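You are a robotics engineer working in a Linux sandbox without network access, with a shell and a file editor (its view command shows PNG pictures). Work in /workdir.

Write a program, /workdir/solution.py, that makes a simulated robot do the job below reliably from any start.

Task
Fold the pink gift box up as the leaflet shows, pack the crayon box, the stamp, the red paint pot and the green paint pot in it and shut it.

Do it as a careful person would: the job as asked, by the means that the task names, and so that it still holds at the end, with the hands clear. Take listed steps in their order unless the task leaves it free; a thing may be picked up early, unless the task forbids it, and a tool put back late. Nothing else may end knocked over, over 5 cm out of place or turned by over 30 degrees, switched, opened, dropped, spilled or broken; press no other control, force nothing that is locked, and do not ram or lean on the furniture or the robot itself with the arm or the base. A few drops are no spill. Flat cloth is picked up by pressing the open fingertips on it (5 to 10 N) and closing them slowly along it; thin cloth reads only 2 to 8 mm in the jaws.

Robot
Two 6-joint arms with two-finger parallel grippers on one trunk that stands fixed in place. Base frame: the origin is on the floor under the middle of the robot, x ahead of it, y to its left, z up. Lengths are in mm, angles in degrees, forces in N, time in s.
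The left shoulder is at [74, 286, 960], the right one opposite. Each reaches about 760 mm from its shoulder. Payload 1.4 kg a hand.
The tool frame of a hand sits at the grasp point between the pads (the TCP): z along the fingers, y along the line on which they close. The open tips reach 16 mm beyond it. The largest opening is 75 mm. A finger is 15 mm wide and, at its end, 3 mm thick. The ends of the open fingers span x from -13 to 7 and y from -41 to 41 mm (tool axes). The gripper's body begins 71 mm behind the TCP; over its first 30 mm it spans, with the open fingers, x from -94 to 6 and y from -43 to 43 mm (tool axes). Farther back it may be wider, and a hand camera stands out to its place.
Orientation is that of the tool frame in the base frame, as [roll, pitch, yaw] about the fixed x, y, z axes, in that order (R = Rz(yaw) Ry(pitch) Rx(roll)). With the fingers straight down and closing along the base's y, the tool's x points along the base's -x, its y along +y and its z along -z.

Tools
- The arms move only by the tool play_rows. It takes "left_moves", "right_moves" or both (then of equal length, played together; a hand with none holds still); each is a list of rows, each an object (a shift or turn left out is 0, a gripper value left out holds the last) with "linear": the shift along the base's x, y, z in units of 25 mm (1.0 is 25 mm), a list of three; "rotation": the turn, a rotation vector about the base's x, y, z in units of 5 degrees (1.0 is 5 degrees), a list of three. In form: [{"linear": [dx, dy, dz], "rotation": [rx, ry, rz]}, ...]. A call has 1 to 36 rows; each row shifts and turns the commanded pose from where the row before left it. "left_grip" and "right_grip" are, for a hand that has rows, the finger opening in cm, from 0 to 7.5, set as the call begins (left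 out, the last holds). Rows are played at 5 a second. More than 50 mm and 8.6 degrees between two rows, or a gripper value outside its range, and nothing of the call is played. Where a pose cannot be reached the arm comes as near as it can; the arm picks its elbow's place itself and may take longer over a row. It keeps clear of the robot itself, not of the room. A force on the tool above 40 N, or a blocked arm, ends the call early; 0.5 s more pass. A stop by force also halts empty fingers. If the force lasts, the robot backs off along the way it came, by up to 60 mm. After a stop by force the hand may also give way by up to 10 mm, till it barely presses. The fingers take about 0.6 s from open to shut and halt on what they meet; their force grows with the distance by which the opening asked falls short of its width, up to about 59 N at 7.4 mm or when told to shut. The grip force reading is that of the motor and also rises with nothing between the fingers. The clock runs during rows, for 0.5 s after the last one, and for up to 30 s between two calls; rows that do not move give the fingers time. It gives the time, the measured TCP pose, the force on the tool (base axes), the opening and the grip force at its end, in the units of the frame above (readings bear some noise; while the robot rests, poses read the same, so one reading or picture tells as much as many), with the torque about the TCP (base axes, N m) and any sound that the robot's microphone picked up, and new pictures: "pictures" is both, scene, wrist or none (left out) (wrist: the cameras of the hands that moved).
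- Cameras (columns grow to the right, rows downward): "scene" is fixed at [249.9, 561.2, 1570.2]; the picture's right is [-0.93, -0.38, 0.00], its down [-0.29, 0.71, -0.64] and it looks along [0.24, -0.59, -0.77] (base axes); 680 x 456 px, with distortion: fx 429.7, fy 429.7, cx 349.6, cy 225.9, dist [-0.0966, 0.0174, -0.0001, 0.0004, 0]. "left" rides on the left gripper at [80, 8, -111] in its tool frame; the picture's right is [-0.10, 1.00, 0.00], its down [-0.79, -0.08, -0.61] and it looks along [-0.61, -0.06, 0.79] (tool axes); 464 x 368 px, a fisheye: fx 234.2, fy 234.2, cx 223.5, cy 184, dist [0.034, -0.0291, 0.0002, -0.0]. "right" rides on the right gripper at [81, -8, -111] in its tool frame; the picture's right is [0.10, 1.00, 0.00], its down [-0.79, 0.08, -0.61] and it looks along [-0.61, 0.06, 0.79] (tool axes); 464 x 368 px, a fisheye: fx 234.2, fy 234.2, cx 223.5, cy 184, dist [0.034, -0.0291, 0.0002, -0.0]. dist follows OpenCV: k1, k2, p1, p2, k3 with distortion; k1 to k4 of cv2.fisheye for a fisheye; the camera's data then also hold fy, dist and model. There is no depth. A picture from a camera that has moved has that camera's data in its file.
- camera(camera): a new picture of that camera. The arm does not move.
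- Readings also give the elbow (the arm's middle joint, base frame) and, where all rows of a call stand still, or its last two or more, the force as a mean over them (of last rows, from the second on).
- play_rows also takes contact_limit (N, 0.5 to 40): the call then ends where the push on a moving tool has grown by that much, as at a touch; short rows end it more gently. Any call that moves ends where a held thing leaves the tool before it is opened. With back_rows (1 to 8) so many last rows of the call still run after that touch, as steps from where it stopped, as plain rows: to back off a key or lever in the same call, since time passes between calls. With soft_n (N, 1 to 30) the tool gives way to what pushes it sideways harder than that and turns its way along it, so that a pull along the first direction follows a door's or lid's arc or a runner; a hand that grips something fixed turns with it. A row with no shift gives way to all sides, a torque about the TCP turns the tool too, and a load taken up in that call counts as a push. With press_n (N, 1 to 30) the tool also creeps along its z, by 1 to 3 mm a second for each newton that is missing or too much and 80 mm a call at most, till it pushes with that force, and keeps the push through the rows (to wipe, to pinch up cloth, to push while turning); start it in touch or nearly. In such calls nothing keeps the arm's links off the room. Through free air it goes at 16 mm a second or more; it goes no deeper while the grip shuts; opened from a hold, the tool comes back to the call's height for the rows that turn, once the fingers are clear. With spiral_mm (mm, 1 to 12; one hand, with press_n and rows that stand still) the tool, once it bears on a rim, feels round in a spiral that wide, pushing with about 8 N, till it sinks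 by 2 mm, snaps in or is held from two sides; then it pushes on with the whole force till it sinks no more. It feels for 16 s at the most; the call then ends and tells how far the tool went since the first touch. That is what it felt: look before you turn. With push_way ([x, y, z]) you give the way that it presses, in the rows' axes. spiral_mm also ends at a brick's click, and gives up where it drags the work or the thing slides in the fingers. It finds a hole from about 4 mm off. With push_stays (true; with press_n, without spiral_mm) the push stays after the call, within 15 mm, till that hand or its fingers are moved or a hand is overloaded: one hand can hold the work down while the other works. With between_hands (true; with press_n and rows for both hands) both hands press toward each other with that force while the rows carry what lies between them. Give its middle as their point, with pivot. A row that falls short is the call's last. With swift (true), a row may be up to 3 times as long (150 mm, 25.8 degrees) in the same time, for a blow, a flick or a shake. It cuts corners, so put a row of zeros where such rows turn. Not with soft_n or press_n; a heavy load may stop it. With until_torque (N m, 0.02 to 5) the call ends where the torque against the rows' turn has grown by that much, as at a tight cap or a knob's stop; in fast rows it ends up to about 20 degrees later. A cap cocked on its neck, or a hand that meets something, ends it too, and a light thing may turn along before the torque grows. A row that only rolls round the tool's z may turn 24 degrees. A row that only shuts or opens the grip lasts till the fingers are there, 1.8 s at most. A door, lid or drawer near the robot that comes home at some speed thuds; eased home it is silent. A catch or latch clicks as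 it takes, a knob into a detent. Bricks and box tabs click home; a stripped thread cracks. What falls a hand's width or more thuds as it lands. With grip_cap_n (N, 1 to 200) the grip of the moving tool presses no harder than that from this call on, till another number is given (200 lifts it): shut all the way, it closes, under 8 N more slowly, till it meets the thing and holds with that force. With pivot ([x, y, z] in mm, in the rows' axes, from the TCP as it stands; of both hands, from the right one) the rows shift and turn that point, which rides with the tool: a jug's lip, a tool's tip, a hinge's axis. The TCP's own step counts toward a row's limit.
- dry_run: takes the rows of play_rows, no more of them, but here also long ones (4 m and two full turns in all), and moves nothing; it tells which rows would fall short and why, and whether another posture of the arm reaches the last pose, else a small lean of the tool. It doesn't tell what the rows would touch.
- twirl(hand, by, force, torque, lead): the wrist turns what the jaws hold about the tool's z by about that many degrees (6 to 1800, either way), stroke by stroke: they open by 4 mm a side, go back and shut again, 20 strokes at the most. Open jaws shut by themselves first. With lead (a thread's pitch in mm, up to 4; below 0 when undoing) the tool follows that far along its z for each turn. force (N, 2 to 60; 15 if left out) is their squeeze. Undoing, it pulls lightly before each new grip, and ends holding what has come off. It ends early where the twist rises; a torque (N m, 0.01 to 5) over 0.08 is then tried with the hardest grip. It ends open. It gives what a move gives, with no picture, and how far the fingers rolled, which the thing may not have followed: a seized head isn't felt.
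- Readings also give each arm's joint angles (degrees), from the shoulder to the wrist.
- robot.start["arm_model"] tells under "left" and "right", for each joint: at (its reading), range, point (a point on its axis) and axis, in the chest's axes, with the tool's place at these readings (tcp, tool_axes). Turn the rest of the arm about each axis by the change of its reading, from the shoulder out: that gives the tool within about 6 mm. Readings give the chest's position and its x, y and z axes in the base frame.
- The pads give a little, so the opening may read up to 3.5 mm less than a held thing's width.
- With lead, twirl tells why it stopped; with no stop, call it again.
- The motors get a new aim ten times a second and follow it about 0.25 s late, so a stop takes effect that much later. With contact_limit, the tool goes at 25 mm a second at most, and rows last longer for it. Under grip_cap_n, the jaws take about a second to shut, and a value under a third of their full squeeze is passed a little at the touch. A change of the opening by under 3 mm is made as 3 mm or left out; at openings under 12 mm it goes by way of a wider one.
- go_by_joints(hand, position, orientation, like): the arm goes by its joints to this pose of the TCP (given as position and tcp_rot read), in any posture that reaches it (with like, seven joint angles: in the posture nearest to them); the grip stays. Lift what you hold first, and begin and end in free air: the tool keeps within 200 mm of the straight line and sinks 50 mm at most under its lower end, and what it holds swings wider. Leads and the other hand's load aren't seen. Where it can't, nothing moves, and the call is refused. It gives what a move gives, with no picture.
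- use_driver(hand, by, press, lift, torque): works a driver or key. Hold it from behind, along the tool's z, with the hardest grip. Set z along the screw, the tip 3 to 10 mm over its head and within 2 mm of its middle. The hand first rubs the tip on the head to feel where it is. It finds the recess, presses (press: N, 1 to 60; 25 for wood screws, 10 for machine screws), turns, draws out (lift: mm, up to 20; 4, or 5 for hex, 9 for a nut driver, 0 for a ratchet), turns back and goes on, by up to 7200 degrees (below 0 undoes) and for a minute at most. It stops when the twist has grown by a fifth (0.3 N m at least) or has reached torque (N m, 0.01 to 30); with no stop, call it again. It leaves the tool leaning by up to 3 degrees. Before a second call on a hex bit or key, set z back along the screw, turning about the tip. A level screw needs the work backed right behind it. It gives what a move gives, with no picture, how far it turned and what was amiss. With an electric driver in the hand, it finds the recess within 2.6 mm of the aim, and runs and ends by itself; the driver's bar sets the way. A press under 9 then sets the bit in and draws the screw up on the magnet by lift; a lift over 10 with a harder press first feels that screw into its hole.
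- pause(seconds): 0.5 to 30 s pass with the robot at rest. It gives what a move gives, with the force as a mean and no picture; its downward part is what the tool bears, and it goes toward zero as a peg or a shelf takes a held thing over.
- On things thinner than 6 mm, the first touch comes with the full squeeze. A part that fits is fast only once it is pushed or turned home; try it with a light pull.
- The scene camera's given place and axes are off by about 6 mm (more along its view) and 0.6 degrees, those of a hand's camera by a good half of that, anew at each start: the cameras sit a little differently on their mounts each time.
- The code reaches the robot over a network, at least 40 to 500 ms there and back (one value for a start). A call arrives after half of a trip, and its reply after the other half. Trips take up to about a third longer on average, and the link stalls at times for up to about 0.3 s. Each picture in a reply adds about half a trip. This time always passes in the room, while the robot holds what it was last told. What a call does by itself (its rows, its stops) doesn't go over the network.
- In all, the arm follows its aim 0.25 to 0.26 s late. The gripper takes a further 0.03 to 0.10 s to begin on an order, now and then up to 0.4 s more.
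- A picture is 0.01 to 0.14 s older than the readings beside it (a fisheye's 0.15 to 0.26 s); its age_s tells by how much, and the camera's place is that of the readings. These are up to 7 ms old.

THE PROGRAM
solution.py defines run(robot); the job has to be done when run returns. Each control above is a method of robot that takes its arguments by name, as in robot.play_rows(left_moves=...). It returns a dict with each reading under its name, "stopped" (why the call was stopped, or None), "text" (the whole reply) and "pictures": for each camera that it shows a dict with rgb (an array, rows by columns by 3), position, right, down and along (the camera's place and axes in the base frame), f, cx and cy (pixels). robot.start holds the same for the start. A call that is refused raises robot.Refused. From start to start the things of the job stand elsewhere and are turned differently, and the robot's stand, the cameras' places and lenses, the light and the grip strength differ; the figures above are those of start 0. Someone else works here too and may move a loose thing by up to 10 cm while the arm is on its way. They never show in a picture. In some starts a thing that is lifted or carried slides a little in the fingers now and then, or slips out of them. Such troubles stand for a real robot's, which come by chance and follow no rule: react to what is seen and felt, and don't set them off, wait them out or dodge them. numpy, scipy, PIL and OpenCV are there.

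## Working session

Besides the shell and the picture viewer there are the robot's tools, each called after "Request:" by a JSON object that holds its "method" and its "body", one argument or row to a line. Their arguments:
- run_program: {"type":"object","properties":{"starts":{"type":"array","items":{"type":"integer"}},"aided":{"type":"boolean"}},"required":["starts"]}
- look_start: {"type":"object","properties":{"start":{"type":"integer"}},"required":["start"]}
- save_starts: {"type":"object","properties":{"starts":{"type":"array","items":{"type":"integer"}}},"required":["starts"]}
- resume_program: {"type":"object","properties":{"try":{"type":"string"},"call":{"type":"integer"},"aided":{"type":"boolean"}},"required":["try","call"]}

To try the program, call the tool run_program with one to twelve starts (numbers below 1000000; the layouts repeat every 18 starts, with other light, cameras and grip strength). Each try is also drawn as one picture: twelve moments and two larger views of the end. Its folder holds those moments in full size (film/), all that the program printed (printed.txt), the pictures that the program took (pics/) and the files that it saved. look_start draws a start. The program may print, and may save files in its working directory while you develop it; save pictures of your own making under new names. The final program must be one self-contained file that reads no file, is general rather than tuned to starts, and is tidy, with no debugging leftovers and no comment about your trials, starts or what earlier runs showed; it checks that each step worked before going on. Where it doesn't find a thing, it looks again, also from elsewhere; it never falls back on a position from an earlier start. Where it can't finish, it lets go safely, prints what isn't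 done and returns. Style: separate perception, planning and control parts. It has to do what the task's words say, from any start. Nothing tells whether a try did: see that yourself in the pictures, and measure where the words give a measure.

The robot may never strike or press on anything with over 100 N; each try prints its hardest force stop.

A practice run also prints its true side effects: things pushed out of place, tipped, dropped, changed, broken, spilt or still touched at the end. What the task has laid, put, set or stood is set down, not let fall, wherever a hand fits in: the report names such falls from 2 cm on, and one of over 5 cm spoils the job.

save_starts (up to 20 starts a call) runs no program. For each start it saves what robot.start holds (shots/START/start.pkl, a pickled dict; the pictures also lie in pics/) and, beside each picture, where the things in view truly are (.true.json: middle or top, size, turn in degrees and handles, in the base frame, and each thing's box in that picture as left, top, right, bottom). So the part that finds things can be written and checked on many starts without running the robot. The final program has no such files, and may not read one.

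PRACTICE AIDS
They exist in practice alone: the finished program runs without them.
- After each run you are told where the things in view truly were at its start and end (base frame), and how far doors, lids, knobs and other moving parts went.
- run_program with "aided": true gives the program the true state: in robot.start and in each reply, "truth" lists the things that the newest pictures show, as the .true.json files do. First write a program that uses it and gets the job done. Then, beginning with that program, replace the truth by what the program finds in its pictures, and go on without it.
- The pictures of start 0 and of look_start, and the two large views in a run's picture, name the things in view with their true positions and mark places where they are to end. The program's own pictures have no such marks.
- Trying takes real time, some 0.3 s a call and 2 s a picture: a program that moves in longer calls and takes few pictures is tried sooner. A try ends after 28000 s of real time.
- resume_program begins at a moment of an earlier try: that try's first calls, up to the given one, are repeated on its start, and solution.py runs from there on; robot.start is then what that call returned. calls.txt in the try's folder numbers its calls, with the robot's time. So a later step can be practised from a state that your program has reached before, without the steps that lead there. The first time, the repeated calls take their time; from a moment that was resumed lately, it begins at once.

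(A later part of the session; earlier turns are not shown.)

View /tmp/m.png

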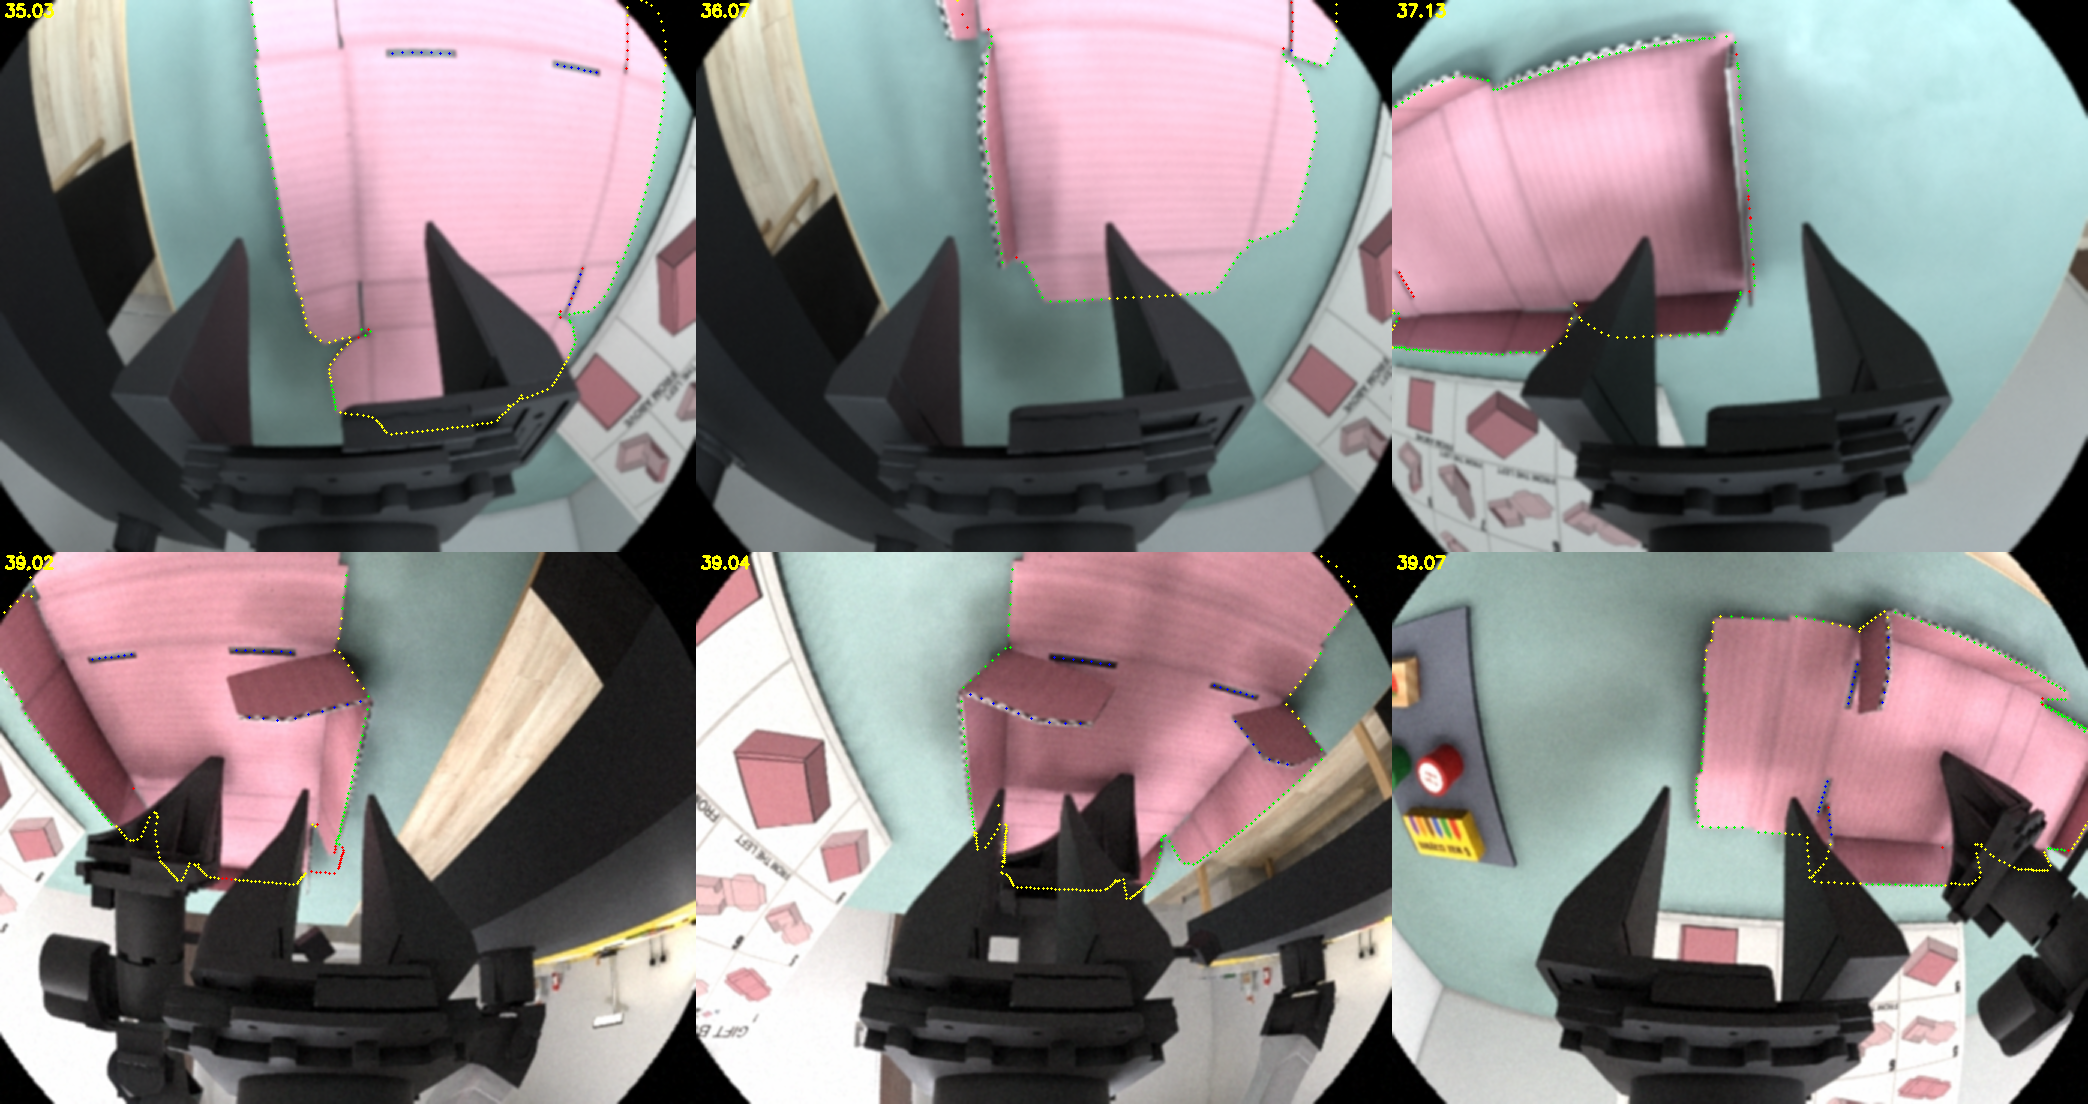

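```bash
cd /workdir; ls; ls dev src; wc -l src/*.py dev/*.py; cat src/0_head.py
```

```text
dev
pics
runs
shots
solution.py
src
start0
dev:
__pycache__
cal11.pkl
calib.py
cam.py
colfit.py
core.py
est11.pkl
fit.py
kin.py
lib.py
m.sh
mock.py
mont.py
steps.py
tsee.py

src:
0_head.py
1_see.py
  238 src/0_head.py
  312 src/1_see.py
   48 dev/calib.py
   31 dev/cam.py
   35 dev/colfit.py
  192 dev/core.py
   43 dev/fit.py
   46 dev/kin.py
  160 dev/lib.py
   44 dev/mock.py
   11 dev/mont.py
  118 dev/steps.py
   39 dev/tsee.py
 1317 total
"""Folds the pink gift box, packs the four goods into it and shuts it.

Lengths are in mm, angles in degrees, forces in N. A pose is (position, rotation matrix).
The box frame has its origin on the table under the middle of the box's floor, Y toward the
roll-over front wall and Z up. A panel's angle is 0 when flat and 90 when in its final place.
"""
import cv2
import numpy as np
from scipy.optimize import least_squares

TABLE = 740.0
CARD = 2.6
UP = np.array([0.0, 0.0, 1.0])
HANDS = ('left', 'right')


class Trouble(Exception):
    """A step of the job could not be done."""


# ======================================================================================
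# Geometry: rotations, the arms and the blank
# ======================================================================================

def vec(*values):
    return np.array(values, float)


def unit(v):
    return v / (np.linalg.norm(v, axis=-1, keepdims=True) + 1e-12)


def cos_sin(angle):
    return vec(np.cos(np.radians(angle)), np.sin(np.radians(angle)))


def wrap(angle, period=360):
    return (angle + period / 2) % period - period / 2


def turn(rotation_vector):
    return cv2.Rodrigues(np.radians(np.array(rotation_vector, float)))[0]


def turn_of(rotation):
    """The rotation vector of a rotation matrix."""
    skew = (rotation - rotation.T)[[2, 0, 1], [1, 2, 0]] / 2
    sine, cosine = np.linalg.norm(skew), (np.trace(rotation) - 1) / 2
    if cosine < -0.99:
        return np.degrees(cv2.Rodrigues(rotation)[0].ravel())
    return unit(skew) * np.degrees(np.arctan2(sine, cosine))


def rot_x(angle):
    return turn([angle, 0, 0])


def rot_y(angle):
    return turn([0, angle, 0])


def rot_z(angle):
    return turn([0, 0, angle])


JOINT_LOW = vec(-148, -88, 2, -88, 2, -118)
JOINT_HIGH = vec(173, 118, 175, 88, 178, 118)
JOINT_STIFFNESS = vec(80, 80, 80, 10, 10, 10)       # N m / rad
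WRIST_TO_TCP = vec(44, 0, 166.3)


def mirror(hand):
    return 1 if hand == 'left' else -1


def shoulder(hand):
    return vec(60, 300 * mirror(hand), 960)


def arm_chain(q, hand):
    """A point on each joint's axis, the axes, and the tool's pose."""
    side = mirror(hand)
    frame = rot_z(-side * q[0])
    points = [shoulder(hand), shoulder(hand) + frame @ vec(20, 0, 0)]
    axes = [-side * UP] + [frame[:, 1]] * 3
    for angle, link in zip(q[1:4], (vec(0, 0, 264), vec(-60, 0, 245), vec(0, 0, 74))):
        frame = frame @ rot_y(angle)
        points.append(points[-1] + frame @ link)
    axes.append(-side * frame[:, 0])
    frame = frame @ rot_x(-side * (q[4] - 90)) @ rot_z(-side * q[5])
    axes.append(-side * frame[:, 2])
    points.append(points[-1])
    return np.array(points), np.array(axes), (points[-1] + frame @ WRIST_TO_TCP, frame)


def forward(q, hand):
    return arm_chain(q, hand)[2]


def inverse(pose, hand):
    """Joint angles, elbow up. A pose beyond reach gives those of the stretched arm."""
    side = mirror(hand)
    wrist = pose[0] - pose[1] @ WRIST_TO_TCP - shoulder(hand)
    heading = np.degrees(np.arctan2(wrist[1], wrist[0]))
    frame, wrist = rot_z(-heading) @ pose[1], rot_z(-heading) @ wrist
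    swing = -np.degrees(np.arcsin(np.clip(frame[1, 2], -1, 1)))
    pitch = np.degrees(np.arctan2(frame[0, 2], frame[2, 2])) % 360
    rest = (rot_y(pitch) @ rot_x(swing)).T @ frame
    roll = np.degrees(np.arctan2(rest[1, 0], rest[0, 0]))
    x, _, z = wrist - rot_y(pitch) @ vec(0, 0, 74) - vec(20, 0, 0)
    upper, lower = 264, np.hypot(245, 60)
    bend = np.arccos(np.clip((x * x + z * z - upper ** 2 - lower ** 2) / (2 * upper * lower), -1, 1))
    lift = np.degrees(np.arctan2(x, z) - np.arctan2(lower * np.sin(bend), upper + lower * np.cos(bend)))
    elbow = np.degrees(bend) + 13.76
    return vec(-side * heading, lift, elbow, pitch - lift - elbow, 90 - side * swing, -side * roll)


def joint_margin(pose, hand):
    """Degrees left to the nearest joint limit or to a stretched elbow."""
    q = inverse(pose, hand)
    return min((q - JOINT_LOW).min(), (JOINT_HIGH - q).min(), q[2] - 24)


def lever_arms(q, hand, point):
    """How the point moves (m) for each radian of each joint."""
    points, axes, _ = arm_chain(q, hand)
    return np.cross(axes, point - points) / 1000


def gravity_torques(q, hand):
    points, axes, (_, frame) = arm_chain(q, hand)
    centres = [(points[1] + points[2]) / 2, (points[2] + points[3]) / 2, (points[3] + points[4]) / 2,
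               points[4] + frame @ vec(0, 0, 15), points[4] + frame @ vec(12, 0, 75)]
    torques = np.zeros(6)
    for link, (mass, centre) in enumerate(zip((1.5, 1.0, 0.45, 0.4, 0.7), centres), 2):
        torques[:link] -= 9.81e-3 * mass * np.cross(axes, centre - points)[:link, 2]
    return torques


# Hinges: parent, a point on the crease and the direction away from the parent, all in the flat blank.
# Names ending in - and + lie toward -X and +X.
HINGES = {
    'front': (None, (0, 76.5), (0, 1)),
    'top': ('front', (0, 121.3), (0, 1)),
    'inner': ('top', (0, 128.4), (0, 1)),
    'back': (None, (0, -76.6), (0, -1)),
    'lid': ('back', (0, -121.6), (0, -1)),
    'flap': ('lid', (0, -264.7), (0, -1)),
    'side-': (None, (-86.5, 0), (-1, 0)),
    'side+': (None, (86.5, 0), (1, 0)),
    'front ear-': ('side-', (-109, 73.3), (0, 1)),
    'front ear+': ('side+', (109, 73.3), (0, 1)),
    'back ear-': ('side-', (-109, -73.3), (0, -1)),
    'back ear+': ('side+', (109, -73.3), (0, -1)),
    'wing-': ('lid', (-82, -205), (-1, 0)),
    'wing+': ('lid', (82, -205), (1, 0)),
}
PANELS = list(HINGES)


def blank_pieces():
    """Convex pieces of the blank: panel, corners, and for each edge c (cut), f (fold) or - (unused)."""
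    def across(wide, y0, narrow, y1):
        return [(wide, y0), (narrow, y1), (-narrow, y1), (-wide, y0)]

    pieces = [(None, across(86.5, -76.6, 86.5, 76.5), 'ffff'),
              ('front', across(88, 76.5, 88, 121.3), 'cfc-'),
              ('top', across(86, 121.3, 84, 128.4), '----'),
              ('inner', across(83.7, 128.4, 81.5, 170.2), 'cccf'),
              ('back', across(87, -76.6, 87, -121.6), 'cfc-'),
              ('lid', across(82, -121.6, 82, -264.7), 'fff-'),
              ('flap', across(77, -264.7, 65, -300.5), 'ccc-')]
    halves = [('inner', [(30, 170.2), (32, 173.2), (63, 173.2), (65, 170.2)], '-c--'),
              ('side', [(86.5, -73.3), (131.8, -73.3), (131.8, 73.3), (86.5, 73.3)], 'fcf-'),
              ('front ear', [(89.5, 73.3), (129.5, 73.3), (129.5, 112), (119.5, 130.4), (89.5, 130.4)], '-cccc'),
              ('back ear', [(89.5, -73.3), (129.5, -73.3), (129.5, -106.5), (119.5, -125.3), (89.5, -125.3)],
               '-cccc'),
              ('wing', [(82, -128), (95, -132.5), (104, -141.5), (118.8, -167), (118.8, -243), (82, -256)],
               'ccccc-')]
    for name, corners, kinds in halves:
        for sign, mark in ((-1, '-'), (1, '+')):
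            pieces.append((name if name in HINGES else name + mark, [(sign * x, y) for x, y in corners], kinds))
    return pieces


def panel_frames(angles):
    """For the floor and then each panel, the rotation and shift from the flat blank into the box frame."""
    frames = {None: (np.eye(3), UP * CARD / 2)}
    for (name, (parent, point, out)), angle in zip(HINGES.items(), angles):
        point, fold = vec(*point, 0), turn(angle * vec(out[1], -out[0], 0))
        rotation, shift = frames[parent]
        frames[name] = (rotation @ fold, shift + rotation @ (point - fold @ point))
    return np.array([f[0] for f in frames.values()]), np.array([f[1] for f in frames.values()])


class Blank:
    """Points along the blank's edges, and the pieces that can hide them."""

    def __init__(self):
        index = {name: i for i, name in enumerate([None] + PANELS)}
        pieces = blank_pieces()
        self.piece_frame = np.array([index[piece[0]] for piece in pieces])
        self.borders = np.zeros((len(pieces), 6, 3))
        samples = []
        for i, (name, corners, kinds) in enumerate(pieces):
            corners = np.array(corners, float)
            for k, (a, b) in enumerate(zip(corners, np.roll(corners, -1, 0))):
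                length, along = np.linalg.norm(b - a), unit(b - a)
                out = vec(along[1], -along[0])
                out *= np.sign(out @ (a - corners.mean(0)))
                self.borders[i, k] = [*out, out @ a]
                if kinds[k] != '-' and length > 10:
                    for s in np.linspace(4, length - 4, max(1, int(length / 6))):
                        samples.append([index[name], *(a + s * along), *out, kinds[k] == 'c', 0])
        samples += [[0, sign * x, 69, 0, 1, 1, 1] for sign in (-1, 1) for x in range(33, 64, 5)]
        samples = np.array(samples)
        self.frame = samples[:, 0].astype(int)
        self.point = np.pad(samples[:, 1:3], ((0, 0), (0, 1)))
        self.out = np.pad(samples[:, 3:5], ((0, 0), (0, 1)))
        self.cut, self.slot = samples[:, 5] > 0, samples[:, 6] > 0
        carried = np.zeros((len(index), len(PANELS)), bool)
        for j, name in enumerate(PANELS):
            carried[j + 1] = carried[index[HINGES[name][0]]]
            carried[j + 1, j] = True
        self.rides_on = carried[self.frame]

    def first_hit(self, rotations, shifts, eye, targets):
        """Where the ray from the eye to each target first meets the card, as a share of its length."""
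        rotations, shifts = rotations[self.piece_frame], shifts[self.piece_frame]
        start = np.einsum('pij,pi->pj', rotations, eye - shifts)
        ray = (targets - eye) @ rotations
        share = -start[:, None, 2] / (ray[..., 2] + 1e-9)
        hit = start[:, None, :2] + share[..., None] * ray[..., :2]
        outside = hit @ self.borders[..., :2].transpose(0, 2, 1) - self.borders[:, None, :, 2]
        return np.where((outside.max(-1) <= 0.3) & (share > 0), share, np.inf).min(0)


BLANK = Blank()
```

```bash
cd /workdir; cat src/1_see.py
```

```text
# ======================================================================================
# Perception
# ======================================================================================

FINGERTIP = vec(7, 2, 16)       # the corner of a finger that its camera sees; y is counted from the pad


def camera_mount(hand):
    side = mirror(hand)
    u, _, v = np.linalg.svd(np.array([[-0.098 * side, -0.787, -0.609], [0.995, -0.078 * side, -0.06 * side],
                                      [0, -0.612, 0.791]]))
    return vec(80, 8 * side, -111), u @ v


def sample(image, pixels, outside=np.nan):
    """The image's values at these pixels."""
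    flat = pixels.reshape(-1, 2).astype(np.float32)
    padded = np.pad(flat, ((0, -len(flat) % 512 or 512), (0, 0))).reshape(-1, 512, 2)
    values = cv2.remap(image, padded, None, cv2.INTER_LINEAR, borderMode=cv2.BORDER_CONSTANT,
                       borderValue=(outside,) * 3)
    return values.reshape(-1, *image.shape[2:])[:len(flat)].reshape(*pixels.shape[:-1], *image.shape[2:])


def disc(size):
    return cv2.getStructuringElement(cv2.MORPH_ELLIPSE, (size, size))


class View:
    """One picture, with its lens, its place and the colour measures that are read from it."""

    def __init__(self, picture):
        self.fisheye = picture['model'] == 'fisheye'
        self.k = np.array(picture['dist'], float)
        self.focal, self.centre = vec(picture['f'], picture['fy']), vec(picture['cx'], picture['cy'])
        u, _, v = np.linalg.svd(np.column_stack([picture['right'], picture['down'], picture['along']]))
        self.eye, self.axes = np.array(picture['position'], float), u @ v
        self.rgb = cv2.GaussianBlur(np.asarray(picture['rgb'], np.float32), (0, 0), 0.7)
        self.value = self.rgb.max(-1)
        magenta = self.rgb[..., 0] + self.rgb[..., 2] - 2 * self.rgb[..., 1]
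        dark = (self.value < 0.42 * np.percentile(self.value, 90)) & (abs(magenta) < 0.24 * self.value + 5)
        dark = dark.astype(np.uint8)
        robot = cv2.dilate(cv2.morphologyEx(dark, cv2.MORPH_OPEN, disc(9)), disc(17)) & dark
        self.hidden = cv2.dilate(robot, disc(5)) > 0
        self.magenta = np.where(self.hidden, np.nan, magenta).astype(np.float32)
        pink = np.clip((magenta / (self.value + 60) - 0.04) / 0.08, 0, 1)
        self.pink = cv2.GaussianBlur(np.where(self.hidden, 0, 2 * pink - 1).astype(np.float32), (0, 0), 2)

    def lens(self, points):
        """Pixels of points given in the camera's axes."""
        k = self.k
        if self.fisheye:
            radius = np.hypot(points[..., 0], points[..., 1]) + 1e-9
            angle = np.arctan2(radius, points[..., 2])
            bent = np.where(angle > 1.3, 9, angle * np.polyval([*k[::-1], 1], angle * angle))
            return points[..., :2] * (bent / radius)[..., None] * self.focal + self.centre
        flat = points[..., :2] / np.maximum(points[..., 2:], 1e-3)
        square = np.minimum((flat * flat).sum(-1, keepdims=True), 2.0)
        return flat * np.polyval([k[4], k[1], k[0], 1], square) * self.focal + self.centre

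    def project(self, points):
        return self.lens((points - self.eye) @ self.axes)


def fingertip_error(view, hand, gap):
    """How far the fingertips lie from where the camera's given mount puts them, or None if unclear."""
    place, axes = camera_mount(hand)
    tips = np.array([FINGERTIP * [1, side, 1] + [0, side * gap / 2, 0] for side in (-1, 1)])
    found = []
    for x0, y0 in view.lens((tips - place) @ axes).round().astype(int) - [30, 22]:
        patch = cv2.resize(view.value[y0:y0 + 56, x0:x0 + 60], None, fx=4, fy=4, interpolation=cv2.INTER_CUBIC)
        finger, ground = np.percentile(patch[-30:], 12), np.median(patch[:60])
        labels = cv2.connectedComponents((patch < (finger + ground) / 2).astype(np.uint8))[1]
        if ground - finger < 60 or not labels[-1].any():
            return None
        rows, columns = np.nonzero(labels == np.bincount(labels[-1][labels[-1] > 0]).argmax())
        top = rows.min()
        if top < 4 or np.ptp(columns[rows < top + 24]) > 50:
            return None
        found.append([x0 + (columns[rows < top + 10].mean() + 0.5) / 4 - 0.5, y0 + (top + 0.5) / 4 - 0.5])
    fit = least_squares(lambda shift: (view.lens((tips + shift - place) @ axes) - found).ravel(), np.zeros(3))
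    return fit.x if abs(fit.fun).max() < 1 and np.linalg.norm(fit.x) < 16 else None


# Spread of an arm's errors: joint zeros, tool pose, give under torque, backlash, pose of the arm's foot.
ARM_SPREAD = np.array([[1, 1, 1, 3, 3, 3], [4, 4, 4, 0.5, 0.5, 0.5], [0.01, 0.1, 0.2, 0.5, 0.5, 0.5],
                       [0.01, 0.01, 0.01, 0.2, 0.3, 0.3], [8, 8, 8, 0.6, 0.6, 0.6]])


def erring_pose(errors, q, hand, torques):
    """The true pose of the frame that carries the camera, given the arm's errors."""
    zeros, tool, give, backlash, foot = errors.reshape(5, 6) * ARM_SPREAD
    position, rotation = forward(q + zeros + give * torques + backlash * np.tanh(torques / 0.05), hand)
    base, tilt = shoulder(hand) - 60 * UP, turn(foot[3:])
    return base + tilt @ (position + rotation @ tool[:3] - base) + foot[:3], tilt @ rotation @ turn(tool[3:])


class Outline:
    """The edges of the box that a view should show: steps from pink to not pink, and cut edges on pink."""

    def __init__(self, view, box, angles, chosen):
        rotations, shifts = panel_frames(angles)
        self.origin = vec(box[0], box[1], TABLE)
        self.rotations, self.shifts = rot_z(box[2]) @ rotations, shifts @ rot_z(box[2]).T + self.origin
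        frames = self.rotations[BLANK.frame[chosen]]
        point = np.einsum('nij,nj->ni', frames, BLANK.point[chosen]) + self.shifts[BLANK.frame[chosen]]
        out, face, slot = np.einsum('nij,nj->ni', frames, BLANK.out[chosen]), frames[..., 2], BLANK.slot[chosen]
        distance = np.linalg.norm(view.eye - point, axis=1)
        toward, along = (view.eye - point) / distance[:, None], np.cross(face, out)
        across = unit(np.cross(along, toward))
        width = np.where(slot, 5 * abs((out * across).sum(1)), CARD * abs((face * across).sum(1)))
        beside = across * (width / 2 + 2.5 * distance / view.focal[0])[:, None]
        hits = BLANK.first_hit(self.rotations, self.shifts, view.eye,
                               np.vstack([point, point - beside, point + beside])).reshape(3, -1)
        before, behind = np.isfinite(hits[1]), np.isfinite(hits[2])
        cut_shows = BLANK.cut[chosen] & ((toward * out).sum(1) > 0.15) | slot
        step = (before != behind) & (abs((along * toward).sum(1)) < 0.93)
        line = before & behind & cut_shows & (width * view.focal[0] / distance > 1.3)
        keep = (step | line) & (hits[0] > 1 - 4 / distance)
        across *= np.where(before, 1, -1)[:, None]
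        point += across * (width * np.where(line, 0, np.where(cut_shows, -0.17, 0.5)))[:, None]
        self.point, self.across, self.line = point[keep], across[keep], line[keep]
        self.rides_on = BLANK.rides_on[chosen][keep]
        self.pixel = view.project(self.point)
        tangent = unit(view.project(self.point + along[keep]) - self.pixel)
        self.normal = tangent[:, ::-1] * [1, -1]
        self.scale = ((view.project(self.point + self.across) - self.pixel) * self.normal).sum(1)
        self.normal *= np.sign(self.scale)[:, None]
        self.scale = abs(self.scale)
        self.width = width[keep] * self.scale

    def measure(self, view, span):
        """Per point: how far off (pixels) the best edge within span lies, if there is one, and if it is in sight."""
        span = np.broadcast_to(span, len(self.point))
        offsets = np.arange(-np.ceil(span.max(initial=1)), np.ceil(span.max(initial=1)) + 0.1, 0.5)
        centre = self.pixel[:, None] + self.normal[:, None] * offsets[:, None]
        reach = (self.normal * np.where(self.line, self.width / 2 + 2.2, 2)[:, None])[:, None]
        near, middle, far = (sample(view.magenta, centre + k * reach) for k in (-1, 0, 1))
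        rim, line = np.minimum(near, far), self.line[:, None]
        response = np.where(line, (near + far) / 2 - middle, near - far)
        clear = np.where(line, (rim > 15) & (rim - middle > 0.2 * (rim + 20)),
                         (near > 12) & (near - far > 0.45 * (abs(near) + abs(far) + 20)))
        away = abs(offsets) / span[:, None]
        merit = np.where(clear & (away <= 1), response * (1 - 0.4 * away ** 2), 0)
        best = merit.argmax(1)
        peak = np.where(clear & (abs(offsets - offsets[best][:, None]) < 2.1), response, 0)
        weight = np.maximum(peak - 0.7 * peak.max(1, keepdims=True), 0)
        return (weight @ offsets / (weight.sum(1) + 1e-9), merit.max(1) > 0,
                np.isfinite(response[:, len(offsets) // 2]))

    def slopes(self, view):
        """How each point's pixel moves with the camera's pose, and with the box's pose and its angles."""
        def about(origin):
            return np.radians(np.cross(self.point - origin, self.across))

        columns = [self.across[:, 0], self.across[:, 1], about(self.origin)[:, 2]]
        for j, (_, point, out) in enumerate(HINGES.values()):
            rotation = self.rotations[j + 1]
            swing = about(rotation @ vec(*point, 0) + self.shifts[j + 1]) @ rotation @ vec(out[1], -out[0], 0)
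            columns.append(swing * self.rides_on[:, j])
        scale = self.scale[:, None]
        return -np.hstack([self.across, about(view.eye)]) * scale, np.column_stack(columns) * scale


def search_box(view, box, angles, reach, swing, fine=False):
    """The box's place within reach and swing that best parts pink from not pink, and how well it does."""
    outline = Outline(view, box, angles, slice(None, None, 2))
    point, across = outline.point[~outline.line] - outline.origin, outline.across[~outline.line]
    step = 4 if fine else 10
    grid = np.arange(-np.ceil(reach / step), np.ceil(reach / step) + 1) * step
    shifts = np.stack(np.meshgrid(grid, grid, [0]), -1).reshape(-1, 1, 3)
    best = (-np.inf, box)
    for yaw in np.arange(-np.ceil(swing * 3 / step), np.ceil(swing * 3 / step) + 1) * step / 3:
        inside, outside = (
            sample(view.pink, view.project((point + k * step * across) @ rot_z(yaw).T + outline.origin + shifts), 0)
            for k in (-1, 1))
        score = (np.minimum(inside, -outside) + 0.5 * (inside - outside)).sum(1) / (2 * len(point))
        score -= 0.02 * ((shifts[:, 0] ** 2).sum(1) / reach ** 2 + (yaw / swing) ** 2)
        if score.max() > best[0]:
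            best = (score.max(), box + [*shifts[score.argmax(), 0, :2], yaw])
    return best if fine else search_box(view, best[1], angles, 10, 3, True)


class Estimate:
    """A Kalman filter over both arms' errors, the box's place (x, y, yaw) and its panels' angles."""

    ARM = {'left': slice(0, 30), 'right': slice(30, 60)}
    BOX, ANGLES, SHAPE, SLOP = slice(60, 63), slice(63, 77), slice(60, 77), slice(77, 83)

    def __init__(self):
        self.mean = np.zeros(83)
        self.cov = np.diag(np.r_[np.ones(60), 400, 400, 16, np.full(14, 0.1), np.ones(6)])
        self.tip_errors = {hand: [] for hand in HANDS}
        self.unsure = {}

    @property
    def box(self):
        return self.mean[self.BOX].copy()

    def box_frame(self):
        return vec(*self.box[:2], TABLE), rot_z(self.box[2])

    def angle(self, name):
        return self.mean[self.ANGLES][PANELS.index(name)]

    def tool_pose(self, q, hand):
        position, rotation = erring_pose(self.mean[self.ARM[hand]], q, hand, gravity_torques(q, hand))
        return position + rotation @ np.median(self.tip_errors[hand] or [np.zeros(3)], 0), rotation

    def _reset(self, index, value, spread):
        self.mean[index], self.cov[index, :], self.cov[:, index] = value, 0, 0
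        self.cov[index, index] = spread ** 2

    def box_moved(self, spread, to=None):
        """The box may have shifted by about this much, from where it was or from where it was taken to."""
        if to is not None:
            self.mean[self.BOX] = to
        self.cov[self.BOX, self.BOX] += np.diag([spread, spread, spread / 3]) ** 2

    def panel_moved(self, name, guess, low=None, high=None, spread=4):
        """The panel should now stand at about guess; with low and high, the next views search that range."""
        self._reset(63 + PANELS.index(name), guess, spread)
        if low is not None:
            self.unsure[name] = (low, high)

    def _place_camera(self, view, state, q, hand, torques):
        """Puts the view where this state has it, and tells how its pose changes with the arm's errors."""
        place, axes = camera_mount(hand)

        def camera(errors):
            position, rotation = erring_pose(errors, q, hand, torques)
            return position + rotation @ place, rotation @ axes

        errors = state[self.ARM[hand]]
        eye, frame = camera(errors)
        view.eye, view.axes = eye + state[self.SLOP][:3], turn(state[self.SLOP][3:]) @ frame
        nudged = [camera(errors + 0.01 * nudge) for nudge in np.eye(30)]
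        return np.array([[*(e - eye), *turn_of(f @ frame.T)] for e, f in nudged]).T / 0.01

    def _fit(self, view, state, arm, chosen, spans):
        """Moves the state until the chosen edges fit the view. Gives it with its covariance."""
        prior = np.linalg.inv(self.cov)
        for span in spans:
            camera_slopes = self._place_camera(view, state, *arm)
            outline = Outline(view, state[self.BOX], state[self.ANGLES], chosen)
            error, found, _ = outline.measure(view, span)
            by_camera, by_shape = outline.slopes(view)
            slopes = np.zeros((len(error), len(state)))
            slopes[:, self.ARM[arm[1]]], slopes[:, self.SLOP] = by_camera @ camera_slopes, by_camera
            slopes[:, self.SHAPE] = by_shape
            step = np.zeros(len(state))
            for loose in (span, span / 2.5, span / 5):
                misfit = (error - slopes @ step) / max(loose, 0.8)
                weight = found / (1 + misfit ** 2) ** 2 / (1 + outline.scale ** 2 + (span / 4) ** 2)
                information = prior + slopes.T @ (slopes * weight[:, None])
                step = np.linalg.solve(information, slopes.T @ (weight * error) - prior @ (state - self.mean))
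            state = state + step
        self._place_camera(view, state, *arm)
        return state, np.linalg.inv(information)

    @staticmethod
    def _support(view, box, angles, chosen, span):
        """How many of the chosen edge points are found, and how many are in sight."""
        error, found, in_sight = Outline(view, box, angles, chosen).measure(view, span)
        return (found * in_sight * (1 - 0.5 * (error / span) ** 2)).sum(), in_sight.sum()

    def _scan(self, view, state, name):
        """The panel's best supported angle, or None where the view doesn't show it."""
        j = PANELS.index(name)
        angles, guess, best = state[self.ANGLES].copy(), self.angle(name), (3.0, None)
        for angles[j] in np.arange(self.unsure[name][0], self.unsure[name][1] + 1, 2.0):
            found, in_sight = self._support(view, state[self.BOX], angles, BLANK.rides_on[:, j], 3.0)
            score = found - 0.3 * in_sight - abs(angles[j] - guess) / 30
            if score > best[0]:
                best = (score, angles[j])
        return best[1]

    def absorb(self, view, hand, q, gap):
        """Takes in a hand camera's view. False, with nothing changed, if the box is not where it should be."""
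        tip_error = fingertip_error(view, hand, gap) if gap > 45 else None
        if tip_error is not None:
            self.tip_errors[hand].append(tip_error)
        for i, spread in enumerate((0.6, 0.6, 0.6, 0.12, 0.12, 0.12)):
            self._reset(77 + i, 0, spread)
        arm, state = (q, hand, gravity_torques(q, hand)), self.mean.copy()
        camera_slopes = self._place_camera(view, state, *arm)
        own = self.cov[self.ARM[hand], self.ARM[hand]]
        doubt = np.sqrt(np.diag(camera_slopes @ own @ camera_slopes.T)[3:].sum() * 25
                        + np.diag(self.cov)[self.BOX] @ [0.5, 0.5, 4])
        spans = (10, 6, 4, 3)
        if doubt > 6:
            state[self.BOX] = search_box(view, self.box, state[self.ANGLES], 3 * doubt, min(doubt, 30))[1]
            spans = (22, 16, 12) + spans
        steady = ~BLANK.rides_on[:, [PANELS.index(name) for name in self.unsure]].any(1)
        state, _ = self._fit(view, state, arm, steady, spans)
        found, in_sight = self._support(view, state[self.BOX], state[self.ANGLES], steady, 2.5)
        self.quality = (found, in_sight, doubt)
        if found < max(14, 0.45 * in_sight):
            return False
        for name in [name for name in PANELS if name in self.unsure]:
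            angle = self._scan(view, state, name)
            if angle is not None:
                state[63 + PANELS.index(name)] = angle
                self.panel_moved(name, angle)
                del self.unsure[name]
        steady = ~BLANK.rides_on[:, [PANELS.index(name) for name in self.unsure]].any(1)
        self.mean, self.cov = self._fit(view, state, arm, steady, (4, 3, 3))
        drift = np.r_[np.zeros(63), np.full(14, 0.1), np.zeros(6)]
        drift[self.ARM[hand]][:6] = (0.04 / ARM_SPREAD[0]) ** 2
        self.cov += np.diag(drift)
        return True
```

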